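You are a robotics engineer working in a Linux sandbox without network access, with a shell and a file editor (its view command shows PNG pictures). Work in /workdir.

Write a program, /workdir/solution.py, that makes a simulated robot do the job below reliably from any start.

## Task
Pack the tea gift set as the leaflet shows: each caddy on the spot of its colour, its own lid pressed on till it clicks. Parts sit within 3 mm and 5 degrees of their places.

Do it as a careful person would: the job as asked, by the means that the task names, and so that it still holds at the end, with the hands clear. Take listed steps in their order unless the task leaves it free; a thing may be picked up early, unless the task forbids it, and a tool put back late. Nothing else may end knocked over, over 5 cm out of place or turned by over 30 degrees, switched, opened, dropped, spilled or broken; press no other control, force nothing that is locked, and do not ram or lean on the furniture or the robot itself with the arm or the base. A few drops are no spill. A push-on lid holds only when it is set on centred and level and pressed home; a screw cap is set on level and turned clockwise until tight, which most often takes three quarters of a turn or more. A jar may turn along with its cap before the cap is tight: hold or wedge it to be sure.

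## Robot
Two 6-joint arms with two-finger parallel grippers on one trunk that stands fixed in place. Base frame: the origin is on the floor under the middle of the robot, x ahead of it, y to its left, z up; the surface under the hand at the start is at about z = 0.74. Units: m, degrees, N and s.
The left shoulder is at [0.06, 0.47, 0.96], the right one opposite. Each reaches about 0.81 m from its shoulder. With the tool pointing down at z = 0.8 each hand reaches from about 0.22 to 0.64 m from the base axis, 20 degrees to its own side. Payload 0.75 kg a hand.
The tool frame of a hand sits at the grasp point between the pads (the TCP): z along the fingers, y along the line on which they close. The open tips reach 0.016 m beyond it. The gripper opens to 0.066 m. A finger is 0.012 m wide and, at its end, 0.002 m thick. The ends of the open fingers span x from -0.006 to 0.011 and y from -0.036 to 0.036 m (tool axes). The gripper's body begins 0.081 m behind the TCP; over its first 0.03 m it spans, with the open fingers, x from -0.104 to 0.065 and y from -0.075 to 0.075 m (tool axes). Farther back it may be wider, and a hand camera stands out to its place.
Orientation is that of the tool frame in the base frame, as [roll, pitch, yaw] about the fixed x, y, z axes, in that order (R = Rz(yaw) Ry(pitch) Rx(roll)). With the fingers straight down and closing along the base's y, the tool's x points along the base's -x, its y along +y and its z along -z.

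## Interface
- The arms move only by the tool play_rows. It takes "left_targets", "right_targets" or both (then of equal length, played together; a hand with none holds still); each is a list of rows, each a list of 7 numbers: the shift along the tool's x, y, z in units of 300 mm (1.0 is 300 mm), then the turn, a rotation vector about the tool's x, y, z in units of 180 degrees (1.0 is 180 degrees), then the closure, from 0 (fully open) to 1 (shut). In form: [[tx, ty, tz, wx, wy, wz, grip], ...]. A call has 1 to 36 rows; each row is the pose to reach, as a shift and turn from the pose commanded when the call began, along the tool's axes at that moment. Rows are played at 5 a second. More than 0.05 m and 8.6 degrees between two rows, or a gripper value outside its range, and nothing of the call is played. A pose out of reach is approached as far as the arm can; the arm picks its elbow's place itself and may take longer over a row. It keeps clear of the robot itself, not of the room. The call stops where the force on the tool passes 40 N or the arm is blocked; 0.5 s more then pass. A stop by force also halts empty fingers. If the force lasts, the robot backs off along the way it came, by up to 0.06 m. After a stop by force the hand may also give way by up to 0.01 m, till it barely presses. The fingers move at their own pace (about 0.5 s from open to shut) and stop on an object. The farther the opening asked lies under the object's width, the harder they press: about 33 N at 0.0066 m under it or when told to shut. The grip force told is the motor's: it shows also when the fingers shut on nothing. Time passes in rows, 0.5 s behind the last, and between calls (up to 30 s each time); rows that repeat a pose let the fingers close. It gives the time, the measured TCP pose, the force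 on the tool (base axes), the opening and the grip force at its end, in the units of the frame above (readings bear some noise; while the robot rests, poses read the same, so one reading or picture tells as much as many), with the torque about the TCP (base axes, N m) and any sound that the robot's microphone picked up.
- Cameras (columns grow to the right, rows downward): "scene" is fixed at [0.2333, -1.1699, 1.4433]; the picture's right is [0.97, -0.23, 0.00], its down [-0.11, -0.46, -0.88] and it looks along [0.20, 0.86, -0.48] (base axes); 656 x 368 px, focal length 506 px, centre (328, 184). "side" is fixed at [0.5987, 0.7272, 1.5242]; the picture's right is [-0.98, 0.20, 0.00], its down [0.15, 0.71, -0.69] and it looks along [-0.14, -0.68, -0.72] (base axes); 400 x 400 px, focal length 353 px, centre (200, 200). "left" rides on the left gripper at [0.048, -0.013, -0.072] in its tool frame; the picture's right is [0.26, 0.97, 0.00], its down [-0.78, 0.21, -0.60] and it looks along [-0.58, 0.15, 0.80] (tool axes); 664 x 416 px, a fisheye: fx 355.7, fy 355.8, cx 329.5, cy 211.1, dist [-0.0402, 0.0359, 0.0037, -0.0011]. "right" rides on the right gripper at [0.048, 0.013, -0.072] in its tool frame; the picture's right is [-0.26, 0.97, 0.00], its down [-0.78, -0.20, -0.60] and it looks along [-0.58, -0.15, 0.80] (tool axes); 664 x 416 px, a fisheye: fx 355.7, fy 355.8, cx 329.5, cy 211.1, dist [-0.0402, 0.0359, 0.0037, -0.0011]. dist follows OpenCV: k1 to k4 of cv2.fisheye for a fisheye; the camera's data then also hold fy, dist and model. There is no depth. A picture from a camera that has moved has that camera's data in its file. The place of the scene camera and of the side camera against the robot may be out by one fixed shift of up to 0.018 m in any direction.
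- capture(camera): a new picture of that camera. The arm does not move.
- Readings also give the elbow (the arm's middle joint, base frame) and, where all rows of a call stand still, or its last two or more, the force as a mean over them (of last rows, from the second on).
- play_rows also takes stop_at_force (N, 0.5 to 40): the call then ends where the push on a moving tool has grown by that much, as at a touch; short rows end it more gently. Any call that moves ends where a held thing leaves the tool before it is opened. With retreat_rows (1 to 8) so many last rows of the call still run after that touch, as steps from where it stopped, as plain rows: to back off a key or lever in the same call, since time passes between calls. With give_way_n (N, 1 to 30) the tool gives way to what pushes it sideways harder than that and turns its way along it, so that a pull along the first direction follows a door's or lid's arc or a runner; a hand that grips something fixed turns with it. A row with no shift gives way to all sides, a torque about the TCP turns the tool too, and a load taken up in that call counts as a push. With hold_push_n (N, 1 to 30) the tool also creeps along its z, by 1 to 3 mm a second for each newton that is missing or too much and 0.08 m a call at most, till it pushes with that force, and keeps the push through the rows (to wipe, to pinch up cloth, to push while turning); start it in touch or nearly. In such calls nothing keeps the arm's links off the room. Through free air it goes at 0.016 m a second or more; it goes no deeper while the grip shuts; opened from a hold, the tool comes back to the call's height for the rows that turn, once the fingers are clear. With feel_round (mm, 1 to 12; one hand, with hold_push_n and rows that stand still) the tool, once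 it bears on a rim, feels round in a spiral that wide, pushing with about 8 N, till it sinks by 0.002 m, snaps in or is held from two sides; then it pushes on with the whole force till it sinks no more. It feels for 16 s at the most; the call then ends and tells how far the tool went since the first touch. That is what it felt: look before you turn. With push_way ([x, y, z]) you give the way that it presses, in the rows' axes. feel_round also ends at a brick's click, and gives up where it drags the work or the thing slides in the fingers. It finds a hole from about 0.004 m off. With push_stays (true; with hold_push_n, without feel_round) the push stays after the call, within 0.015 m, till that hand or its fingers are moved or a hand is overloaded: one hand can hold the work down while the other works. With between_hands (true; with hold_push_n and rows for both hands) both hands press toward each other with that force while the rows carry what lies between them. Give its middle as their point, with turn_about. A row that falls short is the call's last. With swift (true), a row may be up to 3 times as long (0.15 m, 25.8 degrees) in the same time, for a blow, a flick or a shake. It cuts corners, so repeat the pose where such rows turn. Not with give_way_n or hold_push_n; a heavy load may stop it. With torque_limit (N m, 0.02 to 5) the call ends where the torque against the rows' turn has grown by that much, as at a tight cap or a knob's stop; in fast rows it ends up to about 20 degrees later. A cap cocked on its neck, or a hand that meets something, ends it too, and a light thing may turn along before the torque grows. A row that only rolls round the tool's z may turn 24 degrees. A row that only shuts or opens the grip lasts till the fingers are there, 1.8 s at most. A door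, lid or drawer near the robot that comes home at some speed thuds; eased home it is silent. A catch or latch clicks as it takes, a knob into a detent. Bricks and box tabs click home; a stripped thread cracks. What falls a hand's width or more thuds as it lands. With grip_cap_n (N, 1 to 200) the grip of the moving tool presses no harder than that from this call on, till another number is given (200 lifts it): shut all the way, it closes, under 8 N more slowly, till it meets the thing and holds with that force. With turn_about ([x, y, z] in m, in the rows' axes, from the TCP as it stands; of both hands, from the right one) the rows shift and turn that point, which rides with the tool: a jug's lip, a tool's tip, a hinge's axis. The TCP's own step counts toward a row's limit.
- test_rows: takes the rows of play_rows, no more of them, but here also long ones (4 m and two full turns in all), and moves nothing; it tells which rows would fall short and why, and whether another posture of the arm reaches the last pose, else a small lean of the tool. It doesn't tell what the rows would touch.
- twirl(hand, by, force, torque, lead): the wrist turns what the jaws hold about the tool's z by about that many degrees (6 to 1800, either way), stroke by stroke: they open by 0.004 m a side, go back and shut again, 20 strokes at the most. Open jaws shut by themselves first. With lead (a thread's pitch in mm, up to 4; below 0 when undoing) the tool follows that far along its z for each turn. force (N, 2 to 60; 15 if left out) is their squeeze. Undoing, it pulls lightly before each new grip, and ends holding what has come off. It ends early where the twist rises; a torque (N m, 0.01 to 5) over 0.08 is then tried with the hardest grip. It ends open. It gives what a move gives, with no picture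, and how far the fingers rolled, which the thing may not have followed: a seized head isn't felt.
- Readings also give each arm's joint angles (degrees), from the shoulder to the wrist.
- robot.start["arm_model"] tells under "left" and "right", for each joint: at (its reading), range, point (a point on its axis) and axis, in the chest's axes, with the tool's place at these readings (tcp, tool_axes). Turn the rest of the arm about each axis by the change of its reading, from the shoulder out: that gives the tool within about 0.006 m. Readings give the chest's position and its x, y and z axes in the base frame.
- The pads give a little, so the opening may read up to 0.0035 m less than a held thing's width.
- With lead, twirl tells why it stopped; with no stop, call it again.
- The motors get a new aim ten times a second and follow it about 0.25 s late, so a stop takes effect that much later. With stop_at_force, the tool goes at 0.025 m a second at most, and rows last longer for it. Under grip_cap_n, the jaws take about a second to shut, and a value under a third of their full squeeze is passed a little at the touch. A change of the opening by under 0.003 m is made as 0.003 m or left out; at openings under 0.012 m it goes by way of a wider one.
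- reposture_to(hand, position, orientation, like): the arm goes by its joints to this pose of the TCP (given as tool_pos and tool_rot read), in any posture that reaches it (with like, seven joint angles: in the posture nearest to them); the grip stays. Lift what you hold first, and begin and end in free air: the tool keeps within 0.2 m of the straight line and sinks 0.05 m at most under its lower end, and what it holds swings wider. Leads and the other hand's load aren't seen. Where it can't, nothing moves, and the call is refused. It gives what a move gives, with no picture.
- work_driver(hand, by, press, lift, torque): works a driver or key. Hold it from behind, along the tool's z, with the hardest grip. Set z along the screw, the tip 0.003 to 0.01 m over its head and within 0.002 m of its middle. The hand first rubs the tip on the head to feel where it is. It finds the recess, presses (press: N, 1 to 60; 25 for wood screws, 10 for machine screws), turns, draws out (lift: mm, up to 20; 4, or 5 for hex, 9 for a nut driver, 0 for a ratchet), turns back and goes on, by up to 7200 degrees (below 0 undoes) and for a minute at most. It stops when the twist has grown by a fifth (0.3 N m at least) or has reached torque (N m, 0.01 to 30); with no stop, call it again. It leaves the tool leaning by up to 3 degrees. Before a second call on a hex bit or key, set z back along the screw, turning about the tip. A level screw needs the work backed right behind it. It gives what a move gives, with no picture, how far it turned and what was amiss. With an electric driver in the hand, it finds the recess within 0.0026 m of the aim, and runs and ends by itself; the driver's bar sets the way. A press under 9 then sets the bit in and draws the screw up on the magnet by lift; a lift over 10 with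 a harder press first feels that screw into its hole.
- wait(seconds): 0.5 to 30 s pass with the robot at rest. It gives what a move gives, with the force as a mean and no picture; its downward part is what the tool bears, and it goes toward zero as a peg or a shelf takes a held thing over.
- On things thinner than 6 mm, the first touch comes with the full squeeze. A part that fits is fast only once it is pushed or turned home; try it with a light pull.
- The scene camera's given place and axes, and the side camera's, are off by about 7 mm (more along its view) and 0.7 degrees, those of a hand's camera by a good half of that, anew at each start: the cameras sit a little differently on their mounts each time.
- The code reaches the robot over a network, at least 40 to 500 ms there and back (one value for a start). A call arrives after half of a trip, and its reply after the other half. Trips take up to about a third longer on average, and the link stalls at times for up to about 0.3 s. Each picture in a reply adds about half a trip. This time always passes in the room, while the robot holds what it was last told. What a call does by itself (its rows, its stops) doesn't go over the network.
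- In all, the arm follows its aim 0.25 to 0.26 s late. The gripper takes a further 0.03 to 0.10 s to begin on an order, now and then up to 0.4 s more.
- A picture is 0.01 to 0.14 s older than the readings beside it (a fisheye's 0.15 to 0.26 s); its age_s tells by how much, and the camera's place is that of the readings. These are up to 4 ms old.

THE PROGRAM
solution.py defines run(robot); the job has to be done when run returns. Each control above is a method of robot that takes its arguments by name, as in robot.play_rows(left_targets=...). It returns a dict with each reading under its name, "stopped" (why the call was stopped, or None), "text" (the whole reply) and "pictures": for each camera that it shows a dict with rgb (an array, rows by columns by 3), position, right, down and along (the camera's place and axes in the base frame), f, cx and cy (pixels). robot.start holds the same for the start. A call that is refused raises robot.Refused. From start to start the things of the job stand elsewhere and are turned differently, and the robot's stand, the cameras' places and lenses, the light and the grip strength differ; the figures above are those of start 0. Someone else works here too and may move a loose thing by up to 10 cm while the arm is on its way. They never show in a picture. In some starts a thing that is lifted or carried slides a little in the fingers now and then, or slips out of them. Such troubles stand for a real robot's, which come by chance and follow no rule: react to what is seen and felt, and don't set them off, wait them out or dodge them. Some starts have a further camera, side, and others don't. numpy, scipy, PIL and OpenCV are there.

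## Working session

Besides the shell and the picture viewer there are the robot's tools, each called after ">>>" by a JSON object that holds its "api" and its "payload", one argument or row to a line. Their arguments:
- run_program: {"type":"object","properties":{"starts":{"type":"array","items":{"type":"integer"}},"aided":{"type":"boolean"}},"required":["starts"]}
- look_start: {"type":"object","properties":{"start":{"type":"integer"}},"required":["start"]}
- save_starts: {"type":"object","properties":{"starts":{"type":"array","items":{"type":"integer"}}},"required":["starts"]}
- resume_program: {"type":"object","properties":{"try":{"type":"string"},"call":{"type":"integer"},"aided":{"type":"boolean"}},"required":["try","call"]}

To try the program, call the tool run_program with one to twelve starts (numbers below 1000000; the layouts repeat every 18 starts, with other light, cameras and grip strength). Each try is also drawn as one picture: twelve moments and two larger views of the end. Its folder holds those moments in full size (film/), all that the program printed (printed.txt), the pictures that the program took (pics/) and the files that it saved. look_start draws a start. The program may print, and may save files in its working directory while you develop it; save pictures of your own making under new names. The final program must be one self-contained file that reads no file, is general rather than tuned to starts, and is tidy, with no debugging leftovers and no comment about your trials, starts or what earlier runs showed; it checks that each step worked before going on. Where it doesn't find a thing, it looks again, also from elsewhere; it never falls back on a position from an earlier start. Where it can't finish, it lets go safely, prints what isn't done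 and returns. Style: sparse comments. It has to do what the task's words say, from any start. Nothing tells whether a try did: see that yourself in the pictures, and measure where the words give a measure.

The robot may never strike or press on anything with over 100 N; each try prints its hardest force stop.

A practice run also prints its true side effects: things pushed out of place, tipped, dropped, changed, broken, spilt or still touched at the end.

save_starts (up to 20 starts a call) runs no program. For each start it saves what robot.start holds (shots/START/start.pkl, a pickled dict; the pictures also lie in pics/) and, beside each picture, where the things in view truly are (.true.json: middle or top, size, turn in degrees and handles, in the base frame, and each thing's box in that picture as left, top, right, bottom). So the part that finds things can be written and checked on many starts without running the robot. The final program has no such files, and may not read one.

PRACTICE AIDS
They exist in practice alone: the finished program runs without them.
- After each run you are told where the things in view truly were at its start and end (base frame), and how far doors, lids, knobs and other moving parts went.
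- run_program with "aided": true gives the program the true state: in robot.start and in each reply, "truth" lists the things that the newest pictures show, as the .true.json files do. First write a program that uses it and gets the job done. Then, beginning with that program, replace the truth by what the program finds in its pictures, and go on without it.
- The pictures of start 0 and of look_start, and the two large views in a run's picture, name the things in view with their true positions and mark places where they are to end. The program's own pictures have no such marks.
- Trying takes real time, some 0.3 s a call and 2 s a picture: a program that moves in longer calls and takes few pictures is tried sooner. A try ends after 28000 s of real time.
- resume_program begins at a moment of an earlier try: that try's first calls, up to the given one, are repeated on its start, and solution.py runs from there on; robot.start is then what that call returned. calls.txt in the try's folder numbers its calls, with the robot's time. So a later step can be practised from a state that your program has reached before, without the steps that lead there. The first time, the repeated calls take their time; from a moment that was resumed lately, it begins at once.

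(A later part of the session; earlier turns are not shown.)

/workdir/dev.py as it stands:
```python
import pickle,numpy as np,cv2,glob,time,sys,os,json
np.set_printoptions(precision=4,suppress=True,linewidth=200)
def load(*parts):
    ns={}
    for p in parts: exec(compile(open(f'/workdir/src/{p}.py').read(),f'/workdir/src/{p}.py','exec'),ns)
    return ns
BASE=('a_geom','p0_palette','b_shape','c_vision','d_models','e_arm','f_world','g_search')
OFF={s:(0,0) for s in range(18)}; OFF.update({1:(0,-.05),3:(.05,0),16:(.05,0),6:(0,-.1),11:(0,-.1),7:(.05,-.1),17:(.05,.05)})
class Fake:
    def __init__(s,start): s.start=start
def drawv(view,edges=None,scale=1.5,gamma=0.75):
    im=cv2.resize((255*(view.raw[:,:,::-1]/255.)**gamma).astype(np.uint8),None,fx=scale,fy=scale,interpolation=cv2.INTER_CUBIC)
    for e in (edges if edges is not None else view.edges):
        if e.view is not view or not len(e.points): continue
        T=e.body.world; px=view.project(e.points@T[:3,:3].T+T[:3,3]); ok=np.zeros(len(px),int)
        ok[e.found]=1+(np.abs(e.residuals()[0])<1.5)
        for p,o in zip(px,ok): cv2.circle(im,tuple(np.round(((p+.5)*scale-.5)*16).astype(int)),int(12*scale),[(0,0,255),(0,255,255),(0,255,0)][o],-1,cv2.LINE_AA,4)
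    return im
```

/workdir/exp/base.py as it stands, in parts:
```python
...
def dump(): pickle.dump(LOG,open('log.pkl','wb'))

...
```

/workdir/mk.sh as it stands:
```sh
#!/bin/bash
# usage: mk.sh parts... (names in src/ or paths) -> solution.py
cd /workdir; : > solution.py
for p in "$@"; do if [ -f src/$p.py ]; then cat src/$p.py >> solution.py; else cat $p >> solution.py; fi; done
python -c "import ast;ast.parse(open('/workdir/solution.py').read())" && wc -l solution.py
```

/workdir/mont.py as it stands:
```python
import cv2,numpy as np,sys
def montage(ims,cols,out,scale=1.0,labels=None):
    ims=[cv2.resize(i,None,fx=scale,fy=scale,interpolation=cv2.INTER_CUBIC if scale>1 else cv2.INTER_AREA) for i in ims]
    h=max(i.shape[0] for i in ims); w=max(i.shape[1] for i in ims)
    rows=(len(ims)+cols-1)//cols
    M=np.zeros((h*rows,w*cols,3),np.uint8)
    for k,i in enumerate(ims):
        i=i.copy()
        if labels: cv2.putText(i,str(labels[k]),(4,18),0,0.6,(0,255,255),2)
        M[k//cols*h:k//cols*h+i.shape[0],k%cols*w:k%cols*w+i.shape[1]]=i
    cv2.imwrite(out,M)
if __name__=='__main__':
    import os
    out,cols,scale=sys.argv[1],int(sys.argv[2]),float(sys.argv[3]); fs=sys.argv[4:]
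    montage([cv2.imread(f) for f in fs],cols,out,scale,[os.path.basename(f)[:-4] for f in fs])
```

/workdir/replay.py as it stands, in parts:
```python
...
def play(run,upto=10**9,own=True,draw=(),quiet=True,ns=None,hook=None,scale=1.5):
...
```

```bash
cd /workdir && for s in 36 90; do echo == $s; tail -n +2 runs/013_start$s/dev.txt | cut -c1-170; done; cut -c1-900 runs/013_start108/dev.txt
```

```text
== 36
[42 84s] PICK long divider right lean 28 x -35 cost 0.9 final at [ 490. -218.  765.] q [ 39.  30. 110. -45.  27.  76.]
[44 118s]  watch 149/153 moved [-0.   0.2  0.1 -0.   0.  -0. ] est-true [-0.1 -0.2 -0.4] tilt 0.1/0
[46 124s]  watch 137/140 moved [-0.  -0.   0.   0.1 -0.  -0. ] est-true [-0.1 -0.3 -0.4] tilt 0.1/0
[48 126s]  watch 85/90 moved [ 0.1 -0.   0.   0.   0.  -0.1] est-true [-0.  -0.3 -0.4] tilt 0.1/0
[50 129s]   settle 2 [ 0.1 -0.1 -1.2  0.   0.2  0.1]
[51 131s]   jaws -5 -> 1.8 32.8 [-0.2 -0.1 -0.1  0.1  0.  -0.1]
[53 132s]  hold 40/49 moved [ 0.9  0.2 -0.5 -0.2  0.6  0.1] w 1.8 est-true [-0.6 -0.  -0.3] tilt 0.6/1
[55 140s]  hold 57/66 moved [ 0.6  0.2 -0.  -0.2  0.3 -0. ] w 1.8 est-true [-0.  -1.2 -0.4] tilt 0.5/0
[59 146s]   settle 4 [-0.8 -0.9 -2.6 -0.   0.  -0.1]
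[60 146s]  hold 56/65 moved [-0.2  0.1 -0.2 -0.1 -0.2 -0. ] w 1.8 est-true [-0.4 -0.8 -0.6] tilt 0.2/1
[64 151s]   settle 4 [ 0.3 -0.6  0.6 -0.2  0.1  0.1]
[65 151s]  hold 56/64 moved [-0.3  0.1 -0.1 -0.  -0.2 -0. ] w 1.8 est-true [ 0.4 -0.5  0.3] tilt 0.1/0
[68 156s]   settle 3 [ 0.4 -0.1 -0.7  0.  -0.2 -0. ]
[69 156s]  hold 58/65 moved [-0.2  0.  -0.1 -0.  -0.2 -0. ] w 1.8 est-true [ 0.  -1.2  0.2] tilt 0.4/0
[71 158s]  hold 55/63 moved [-0.1  0.   0.1  0.   0.1 -0. ] w 1.8 est-true [ 0.4 -0.8  0.2] tilt 0.1/0
[72 162s]   press 4 [-0.1  0.4  0.6 -0.3 -0.2  0.1] F [2.6, 1.55, 11.73] q [ 33.  63.  41.  26.  64. -68.]
[73 163s]   rest [-0.   0.4  0.2 -0.2 -0.   0.1]
[74 165s]   jaws 20 -> 19.9 0.0 [-0.4 -0.1  0.3 -0.   0.1  0. ]
[76 167s]  released 113/116 off [ 0.2  0.4  0.2 -0.1  0.   0.1] est-true [0.2 0.4 0. ] tilt 0.1/0
[76 167s] SITS long divider [0.6 0.  0.1] est-true [ 0.3  0.5 -0.1] tilt 0.0/0
[76 167s] PICK short divider right lean 10 x -24 cost 0.4 final at [413. -18. 765.] q [ 47.  48.  69.   8.  59. -49.]
[78 174s]  watch 88/90 moved [ 0.   0.2 -0.   0.  -0.  -0. ] est-true [-0.3 -0.1 -0.1] tilt 0.0/0
[80 179s]  watch 98/100 moved [-0.1 -0.  -0.  -0.  -0.   0. ] est-true [-0.4 -0.1 -0.1] tilt 0.0/0
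[82 181s]  watch 93/96 moved [ 0.  0. -0. -0. -0. -0.] est-true [-0.4 -0.1 -0.1] tilt 0.1/0
[83 183s]   settle 1 [ 0.3  0.6 -0.1 -0.1 -0.   0.3]
[84 185s]   jaws -5 -> 1.8 33.4 [ 0.2  0.7  0.2  0.1  0.  -0.2]
[86 186s]  hold 36/60 moved [-1.5  0.  -0.2 -0.  -0.5  0. ] w 1.8 est-true [-0.5  0.1  0.1] tilt 0.8/0
[88 194s]  hold 45/52 moved [-0.1  0.1  0.1 -0.1  0.  -0.1] w 1.8 est-true [0.  0.1 0.3] tilt 0.8/1
[92 200s]   settle 4 [ 1.2  0.6  2.6 -0.  -0.3  0. ]
[93 200s]  hold 42/50 moved [0.2 0.  0.1 0.  0.2 0. ] w 1.8 est-true [ 0.3  0.3 -0.5] tilt 0.1/0
[96 204s]   settle 3 [ 0.3  0.3  0.5  0.1 -0.1 -0.1]
[97 204s]  hold 41/47 moved [-0.  -0.1 -0.1  0.1 -0.2  0.1] w 1.8 est-true [-0.3 -0.1  0.4] tilt 0.5/0
[99 206s]  hold 39/45 moved [ 0.  -0.  -0.1  0.   0.1  0. ] w 1.8 est-true [ 0.4 -0.3  0.6] tilt 0.2/0
[100 209s]   press 4 [ 0.5  0.8  0.5  0.2 -0.1  0. ] F [3.64, 2.51, 9.6] q [42. 59. 46. -7. 71. 42.]
[101 210s]   rest [-0.   0.4 -0.1  0.   0.   0. ]
[102 212s]   jaws 20 -> 19.9 0.0 [ 0.  -0.1  0.2 -0.   0.1  0. ]
[104 214s]  released 62/64 off [ 0.4  0.3 -0.1  0.   0.  -0.1] est-true [-0.6 -0.7 -0.2] tilt 0.0/0
[104 214s] SITS short divider [ 0.5 -0.   0.1] est-true [-0.6 -0.7 -0.2] tilt 0.0/0
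[104 214s] PICK short divider right lean 28 x -28 cost 0.7 final at [373. -18. 765.] q [ 46.  38.  93.  36.  36. -74.]
[106 217s]  watch 88/90 moved [ 0.1  0.1  0.   0.  -0.  -0.1] est-true [-0.3  0.  -0.3] tilt 0.2/0
[108 224s]  watch 103/104 moved [-0.1 -0.  -0.   0.   0.   0.1] est-true [-0.4  0.  -0.3] tilt 0.2/0
[110 226s]  watch 89/94 moved [ 0.1 -0.   0.   0.  -0.   0. ] est-true [-0.4 -0.  -0.3] tilt 0.1/0
[112 230s]   settle 2 [-0.3  1.   0.6  0.3 -0.   0.4]
[113 231s]   jaws -5 -> 1.8 32.8 [-0.3 -0.3  0.1 -0.   0.3 -0.2]
[115 232s]  hold 32/40 moved [-2.1 -0.  -0.1  0.  -1.3 -0.1] w 1.8 est-true [-0.2  0.8  1. ] tilt 1.2/0
[117 240s]  hold 42/52 moved [ 0.   0.1  0.2 -0.1 -0.  -0. ] w 1.8 est-true [ 0.8 -0.2  0.3] tilt 0.3/1
[119 244s]   settle 2 [ 0.1  0.  -0.2 -0.1 -0.1  0.1]
[120 244s]  hold 39/50 moved [0.5 0.  0.2 0.  0.5 0.1] w 1.8 est-true [ 0.5  0.5 -0. ] tilt 0.3/1
[122 246s]  hold 30/40 moved [ 0.5 -0.   0.  -0.   0.5  0. ] w 1.8 est-true [-0.6 -0.4 -0. ] tilt 0.4/1
[123 250s]   press 4 [-0.4 -0.1  0.2  0.6  0.7 -0.3] F [-1.06, -3.42, 7.63] q [ 50.  61.  44. -24.  62.  59.]
[124 251s]   rest [-0.5  0.3 -0.1 -0.   0.2  0.3]
[125 253s]   jaws 20 -> 19.9 0.0 [ 0.1 -0.3  0.2 -0.1 -0.1 -0. ]
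[127 255s]  released 39/40 off [-1.5 -0.1  0.1  0.   0.2 -0.1] est-true [-0.4 -0.1 -0.1] tilt 0.2/0
[127 255s] SITS short divider [1.5 0.  0.1] est-true [-0.5 -0.1 -0.1] tilt 0.0/0
[127 255s] PICK short divider left lean 20 x -26 cost 0.5 final at [333. -18. 764.] q [-56.  39.  88. -20.  36.  50.]
[130 268s]  watch 86/86 moved [ 0.1  0.3  0.  -0.   0.   0.1] est-true [-0.3 -0.1 -0.5] tilt 0.2/0
[132 273s]  watch 87/90 moved [-0.2 -0.   0.  -0.  -0.  -0. ] est-true [-0.4 -0.1 -0.5] tilt 0.2/0
[134 275s]  watch 123/126 moved [-0.1  0.   0.  -0.   0.1 -0.1] est-true [-0.5 -0.1 -0.5] tilt 0.2/0
[135 277s]   settle 1 [ 0.   0.8 -0.2 -0.  -0.2  0.1]
[136 278s]   jaws -5 -> 1.8 33.6 [ 0.2 -0.9  0.4 -0.2  0.  -0.1]
[138 280s]  hold 20/46 moved [16.6 -0.5 17.7  0.3 28.2  0.1] w 1.8 est-true [ -1.6   2.9 -25.9] tilt 28.1/0
[140 289s]  hold 16/31 moved [36.5  1.3  6.9 -0.2 35.9  0.5] w 1.8 est-true [  1.2   1.  -58.4] tilt 35.4/28
[140 289s] TROUBLE the short divider can't be set down in this grip
[141 289s]  hold 14/30 moved [-0.6  1.3  5.8 -0.1  1.   0.5] w 1.8 est-true [  6.4   2.1 -62.2] tilt 36.3/28
[141 289s] TROUBLE the short divider can't be set down in this grip
[142 289s]  hold 16/29 moved [ 0.   0.2 -0.7 -0.   0.   0.1] w 1.8 est-true [  5.8   2.  -60.9] tilt 36.5/28
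[142 289s] TROUBLE the short divider can't be set down in this grip
[143 289s]  hold 17/31 moved [ 1.3  0.2 -0.8 -0.2  0.1  0. ] w 1.8 est-true [  3.9   2.  -62.5] tilt 36.7/28
[143 289s] TROUBLE the short divider can't be set down in this grip
[144 289s]  hold 17/31 moved [-2.   0.1  1.1  0.  -2.   0.1] w 1.8 est-true [  5.6   2.  -61.4] tilt 34.7/28
[144 289s] TROUBLE the short divider can't be set down in this grip
[145 289s] TROUBLE the short divider isn't seen in the hand
== 90
[44 86s] PICK long divider right lean 28 x -35 cost 0.9 final at [ 489. -217.  765.] q [ 39.  30. 110. -45.  27.  76.]
[46 121s]  watch 160/160 moved [-0.1  0.1  0.  -0.   0.   0. ] est-true [-0.1 -0.1 -0.4] tilt 0.1/0
[48 127s]  watch 79/79 moved [ 0.  -0.2  0.   0.  -0.  -0.1] est-true [-0.  -0.3 -0.4] tilt 0.0/0
[50 129s]  watch 80/80 moved [ 0.   0.1  0.   0.  -0.  -0. ] est-true [-0.  -0.3 -0.4] tilt 0.0/0
[52 132s]   settle 2 [ 0.7 -0.4 -0.   0.1  0.2 -0. ]
[53 133s]   jaws -5 -> 2.0 33.3 [ 0.4  0.4 -0.1  0.  -0.2 -0.1]
[55 135s]  hold 15/20 moved [-3.1 -1.   6.4  0.1  1.4 -0.1] w 2.0 est-true [ 5.1 -1.3 -5.1] tilt 1.7/1
[57 143s]  hold 40/48 moved [ 1.9  1.2 -3.7 -1.2 -0.9  0.3] w 2.0 est-true [ 0.1  1.5 -2.2] tilt 1.4/2
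[59 146s]   settle 2 [ 0.3 -0.4 -0.6 -0.3 -0.1 -0. ]
[60 146s]  hold 40/48 moved [-0.1  0.1 -0.8 -0.1 -0.7 -0.1] w 2.0 est-true [ 0.1  0.4 -1.3] tilt 0.4/1
[62 149s]   settle 2 [ 0.2 -0.5 -0.5 -0.1  0.2 -0. ]
[63 149s]  hold 43/51 moved [-0.1  0.1 -0.2 -0.  -0.2 -0. ] w 2.0 est-true [ 0.5  0.9 -1.5] tilt 0.2/0
[64 151s]   settle 1 [ 0.4 -0.1 -0.6 -0.1 -0.  -0.1]
[65 151s]  hold 39/49 moved [-0.1  0.  -0.2  0.  -0.1 -0. ] w 2.0 est-true [-0.2  0.2 -0.6] tilt 0.1/0
[67 154s]  hold 41/49 moved [-0.1  0.  -0.1  0.   0.  -0. ] w 2.0 est-true [ 0.7  0.4 -0.6] tilt 0.2/1
[68 157s]   press 4 [-1.4  0.  -1.1 -0.6 -0.5  0.2] F [1.22, 1.7, 10.35] q [ 34.  61.  44.  25.  63. -68.]
[69 159s]   rest [ 0.2  0.1  0.   0.   0.  -0.1]
[70 160s]   jaws 20 -> 19.9 0.0 [ 0.1  0.5  0.   0.2 -0.2  0.1]
[72 162s]  released 109/110 off [-1.1 -0.4 -0.1  0.2  0.1  0. ] est-true [-0.1  0.5 -0.3] tilt 0.2/0
[72 162s] SITS long divider [1.3 0.  0.1] est-true [-0.1  0.4 -0.1] tilt 0.0/0
[72 162s] PICK short divider right lean 10 x -24 cost 0.4 final at [413. -17. 765.] q [ 47.  48.  69.   8.  59. -49.]
[74 169s]  watch 80/81 moved [ 0.1  0.4  0.  -0.   0.   0. ] est-true [-0.2  0.2 -0. ] tilt 0.0/0
[76 175s]  watch 79/80 moved [ 0.1 -0.   0.  -0.  -0.  -0. ] est-true [-0.1  0.1 -0. ] tilt 0.0/0
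[78 177s]  watch 86/86 moved [ 0.1  0.   0.   0.  -0.   0.1] est-true [0.  0.1 0. ] tilt 0.1/0
[79 179s]   settle 1 [-0.7 -0.5 -0.3 -0.1  0.1  0.3]
[80 180s]   jaws -5 -> 2.0 33.3 [ 0.6  0.5  0.6  0.  -0.1 -0.6]
[82 182s]  hold 20/40 moved [13.4 -0.  24.1 -0.3 33.5  0. ] w 2.0 est-true [ -0.1  -0.6 -29.7] tilt 33.5/0
[84 190s] TROUBLE the short divider isn't seen in the hand
[85 190s] TROUBLE the short divider isn't seen in the hand
[86 190s] TROUBLE the short divider isn't seen in the hand
[87 190s]  hold 5/10 moved [35.4 -0.1 -3.7  0.  16.4 -0.1] w 2.0 est-true [ -1.6  -0.7 -66.8] tilt 26.7/33
[89 198s]  hold 47/65 moved [-14.4  -7.3   3.6   5.3 -11.4  -0.2] w 2.0 est-true [ 33.   -7.  -47.9] tilt 11.3/60
[92 203s]   settle 3 [ 0.2 -0.2  0.6  0.1 -0.1  0.1]
[93 203s]  hold 30/49 moved [-1.7 -0.2 -0.2  0.1 -1.1 -0.1] w 2.0 est-true [ 24.6  -2.7 -52.7] tilt 1.2/49
[95 205s]  hold 14/25 moved [-2.8 -0.3  2.5  0.4  9.7  0.4] w 2.0 est-true [ 30.1  -3.  -52.6] tilt 10.0/47
[95 205s] TROUBLE the short divider doesn't go in
[97 208s]  hold 32/37 moved [ 0.1 -0.1 -0.6  0.1  0.6 -0.1] w 2.0 est-true [ 28.9  -3.  -52.8] tilt 10.9/47
[97 208s] TROUBLE the short divider can't be set down in this grip
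[98 208s]  hold 28/31 moved [ 4.5 -0.1 -0.7  0.2  3.8  0. ] w 2.0 est-true [ 26.9  -2.9 -56.1] tilt 14.7/47
[98 208s] TROUBLE the short divider can't be set down in this grip
[42 96s] FOUND [('cover', 494, -406, 0), ('long divider', 490, -216, 0), ('short divider', 413, -16, 0), ('short divider', 373, -17, 0), ('short divider', 334, -17, 0), ('green caddy', 422, 383, 0), ('blue caddy', 526, 286, 0), ('green lid', 597, 335, 0), ('blue lid', 325, 345, 0), ('orange lid', 356, 189, 0), ('black lid', 374, 114, 0), ('cup', 432, 212, 0), ('cup', 526, 200, 0), ('cup', 640, 243, 0)] missing ['orange caddy', 'black caddy', 'cup'] 47s
[62 180s] FOUND [('orange caddy', 621, 458, 8)] missing ['black caddy', 'cup'] 9s
[82 244s] FOUND [] missing ['black caddy', 'cup'] 5s
[82 244s] CRASH Traceback (most recent call last): / File "solution.py", line 1867, in run / File "solution.py", line 1794, in run / File "solution.py", line 1874, in steps / File "solution.py", line 1742, in steps / IndexError: list index out of range
```

```bash
cd /workdir && awk '/PICK/{n++} n>=4' runs/013_start72/dev.txt | cut -c1-170 | head -50
```

```text
[104 230s] PICK cup left lean 10 x 2 cost 0.2 final at [309. 415. 773.] q [ -19.    7.  140.   14.   36. -120.]
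[106 239s]  watch 104/120 moved [-0.   0.5 -1.   0.1 -0.  -0. ] est-true [-0.8  0.3 -0.9] tilt 0.3/0
[108 241s]  watch 115/139 moved [-0.1  0.1  0.2  0.2 -0.   0. ] est-true [-0.9  0.3 -0.7] tilt 0.5/0
[111 245s]   settle 3 [ 0.2 -0.   0.7  0.1 -0.2  0. ]
[112 247s]   jaws 41 -> 48.3 32.8 [-0.2  0.1 -0.2 -0.   0.  -0. ]
[114 249s]  hold 118/146 moved [-0.3 -0.1 -0.   0.  -0.4 -0. ] w 48.3 est-true [-1.   0.4 -0.7] tilt 1.1/0
[117 259s]  hold 106/144 moved [ 0.6  0.1 -0.3 -0.2  0.9  0. ] w 48.3 est-true [-0.5  0.9  0.3] tilt 1.5/2
[119 263s]   settle 2 [ 0.1  0.8  0.9  0.   0.  -0.3]
[120 263s]  hold 56/127 moved [-11.7   1.2   9.9  -0.6  -8.7  -0.3] w 48.3 est-true [ 7.2 -6.5 -7.9] tilt 8.6/0
[124 271s]   settle 4 [-0.7 -0.5  0.7 -0.1  0.1 -0.1]
[125 271s]  hold 73/134 moved [ 6.9  0.4 -5.9 -0.5  4.2 -0.1] w 48.3 est-true [ 2.6 -1.3 -3.4] tilt 4.3/9
[126 273s]   settle 1 [ 0.6 -0.3  0.9 -0.1 -0.  -0.1]
[127 273s]  hold 71/137 moved [-0.7 -0.2  0.4  0.1 -0.4  0.1] w 48.3 est-true [ 3.6 -1.8 -3.3] tilt 0.4/5
[128 276s]   press 0.5 [ 1.   0.4 -1.5 -0.1 -0.1 -0. ] F [-4.07, 3.62, 0.56] q [-40.  55.  49.  -3.  69.   7.]
[129 278s]   jaws 66 -> 65.9 0.0 [-0.1  0.  -0.1  0.1 -0.1  0.1]
[131 280s]  released 79/111 off [-0.7  0.4 -2.1 -2.7 -3.2  0. ] est-true [ 2.  -1.4 -2.8] tilt 4.2/0
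[131 280s] NOT SEATED cup [ 2.6 -2.2  4.2] est-true [ 2.  -1.4 -2.8] tilt 4.2/0
[131 280s] PICK cup left lean 10 x 2 cost 0.2 final at [508.  83. 778.] q [-41.  48.  65.  -2.  52.   6.]
[133 283s]  watch 82/121 moved [ 0.1 -0.3 -0.   0.1  0.6 -0. ] est-true [ 2.3 -1.7 -2.8] tilt 3.7/0
[135 286s]  watch 91/143 moved [-0.4  0.6  0.3  0.5  0.1  0. ] est-true [ 1.9 -1.3 -2.5] tilt 3.3/0
[136 288s]   settle 1 [ 0.5 -0.5  0.6 -0.3 -0.2 -0.2]
[137 290s]   jaws 41 -> 48.1 32.8 [ 1.7 -0.5  0.1  0.2 -0.2  0.5]
[139 292s]  hold 111/144 moved [ 1.7 -0.2 -2.9  0.2  3.  -0.1] w 48.1 est-true [-0.8  0.5 -0.1] tilt 0.3/0
[141 295s]  hold 114/149 moved [ 0.1  0.2 -0.1 -0.3  0.1  0. ] w 48.1 est-true [-0.1  0.5 -0.3] tilt 0.3/0
[144 300s]   settle 3 [ 0.1  0.2 -0.1 -0.   0.  -0.3]
[145 300s]  hold 76/144 moved [-3.1  0.2  2.7  0.2 -2.2  0.7] w 48.1 est-true [ 1.7 -1.7 -2. ] tilt 2.1/0
[148 305s]   settle 3 [-0.1 -0.3  0.3  0.3  0.1  0.1]
[149 305s]  hold 45/128 moved [-10.4   2.    8.7  -1.8  -9.3   1.2] w 48.1 est-true [ 8.2 -5.7 -8.9] tilt 9.2/3
[150 309s]   settle 1 [ 0.1 -0.   0.8  0.   0.  -0.1]
[151 309s]  hold 73/138 moved [ 8.6  0.1 -6.8  0.1  7.  -0.9] w 48.1 est-true [ 2.7 -1.2 -4.6] tilt 7.2/12
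[152 312s]   press 0.5 [-0.4  0.3 -2.5  0.   0.2  0.1] F [2.91, -2.68, 8.53] q [-40.  53.  54.  -4.  63.   7.]
[153 313s]   jaws 66 -> 65.9 0.1 [-0.3  0.3 -0.5  0.1  0.1  0. ]
[155 316s]  released 76/109 off [-2.2 -0.6 -3.  -2.6 -3.8  0. ] est-true [ 2.2 -1.5 -3.6] tilt 4.7/0
[155 316s] NOT SEATED cup [ 3.8 -3.1  4.7] est-true [ 2.2 -1.5 -3.6] tilt 4.7/0
[155 316s] PICK cup left lean 20 x -0 cost 0.7 final at [506.  82. 777.] q [-41.  42.  79.  -3.  33.   8.]
[157 320s]  watch 98/140 moved [-0.6 -0.2  0.5  0.6  1.3 -0. ] est-true [ 2.  -1.8 -3.1] tilt 3.3/0
[159 322s]  watch 98/146 moved [-0.9  0.8  0.8  0.5  0.6 -0. ] est-true [ 1.3 -1.2 -2.2] tilt 2.5/0
[160 324s]   settle 1 [ 0.5  0.9 -0.1 -0.1 -0.1  0.2]
[161 326s]   jaws 41 -> 48.1 32.3 [-0.1 -0.2 -0.2  0.2  0.2  0. ]
[163 328s]  hold 124/156 moved [ 2.1 -0.3 -3.4  0.3  2.5 -0. ] w 48.1 est-true [-0.7 -0.   0.5] tilt 0.2/0
[165 332s]  hold 125/157 moved [ 0.   0.  -0.1 -0.   0.   0. ] w 48.1 est-true [-0.1  0.4  0.1] tilt 0.2/0
[167 336s]   settle 2 [-0.3  0.   0.7 -0.1  0.2 -0.2]
[168 336s]  hold 93/156 moved [-2.5  0.6  2.5 -0.3 -1.9  0.7] w 48.1 est-true [ 1.4 -1.3 -1.5] tilt 1.9/0
[169 338s]   settle 1 [-0.9 -0.3 -0.1 -0.  -0.2 -0.1]
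[170 338s]  hold 55/143 moved [-7.8  0.6  7.9 -0.6 -5.8 -0.6] w 48.1 est-true [ 6.8 -6.1 -6.1] tilt 5.9/2
[173 344s]   settle 3 [ 0.7 -0.1 -0.2 -0.1 -0.1  0.2]
[174 344s]  hold 83/152 moved [ 5.6 -0.1 -5.7  0.1  3.9 -0.5] w 48.1 est-true [ 2.7 -2.1 -2.9] tilt 3.8/8
[175 347s]   press 0.5 [-1.   0.5 -1.5  0.3  0.1  0.3] F [2.05, -1.41, 1.94] q [-41.  45.  71.  -3.  45.   7.]
[176 348s]   jaws 66 -> 65.9 0.1 [-1.3  1.1 -1.7  0.4  0.4 -0.3]
[178 350s]  released 100/123 off [-5.1  3.2 -1.2 -0.9 -1.3  0. ] est-true [ 1.4 -0.4 -1.7] tilt 1.6/0
```

```bash
cd /workdir && export OMP_NUM_THREADS=1 && cat > t24.py <<'E'
from replay import *
run=sys.argv[1]; draw=[int(a) for a in sys.argv[2].split(',')]; first={}
def hook(i,w,v):
    if i in draw and i not in first: first[i]=drawv(v,v.edges,1.0,.6)
ns,w,v,shots=play(run,max(draw),'cur' not in sys.argv,(),hook=hook,quiet='say' not in sys.argv)
pickle.dump(first,open(f'/tmp/first{sys.argv[3]}.pkl','wb'))
E
(python t24.py runs/013_start36 86,115,138 a &  python t24.py runs/013_start90 55,82 b; wait; python t24.py runs/013_start72 117,120,131,149 c) >/dev/null; python -c "
from mont import *; import pickle
d=[(k,i) for x in 'abc' for k,i in pickle.load(open(f'/tmp/first{x}.pkl','rb')).items()]
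montage([i for k,i in d],3,'v/r.png',1,[k for k,i in d])"
```

```text
(no output)
```

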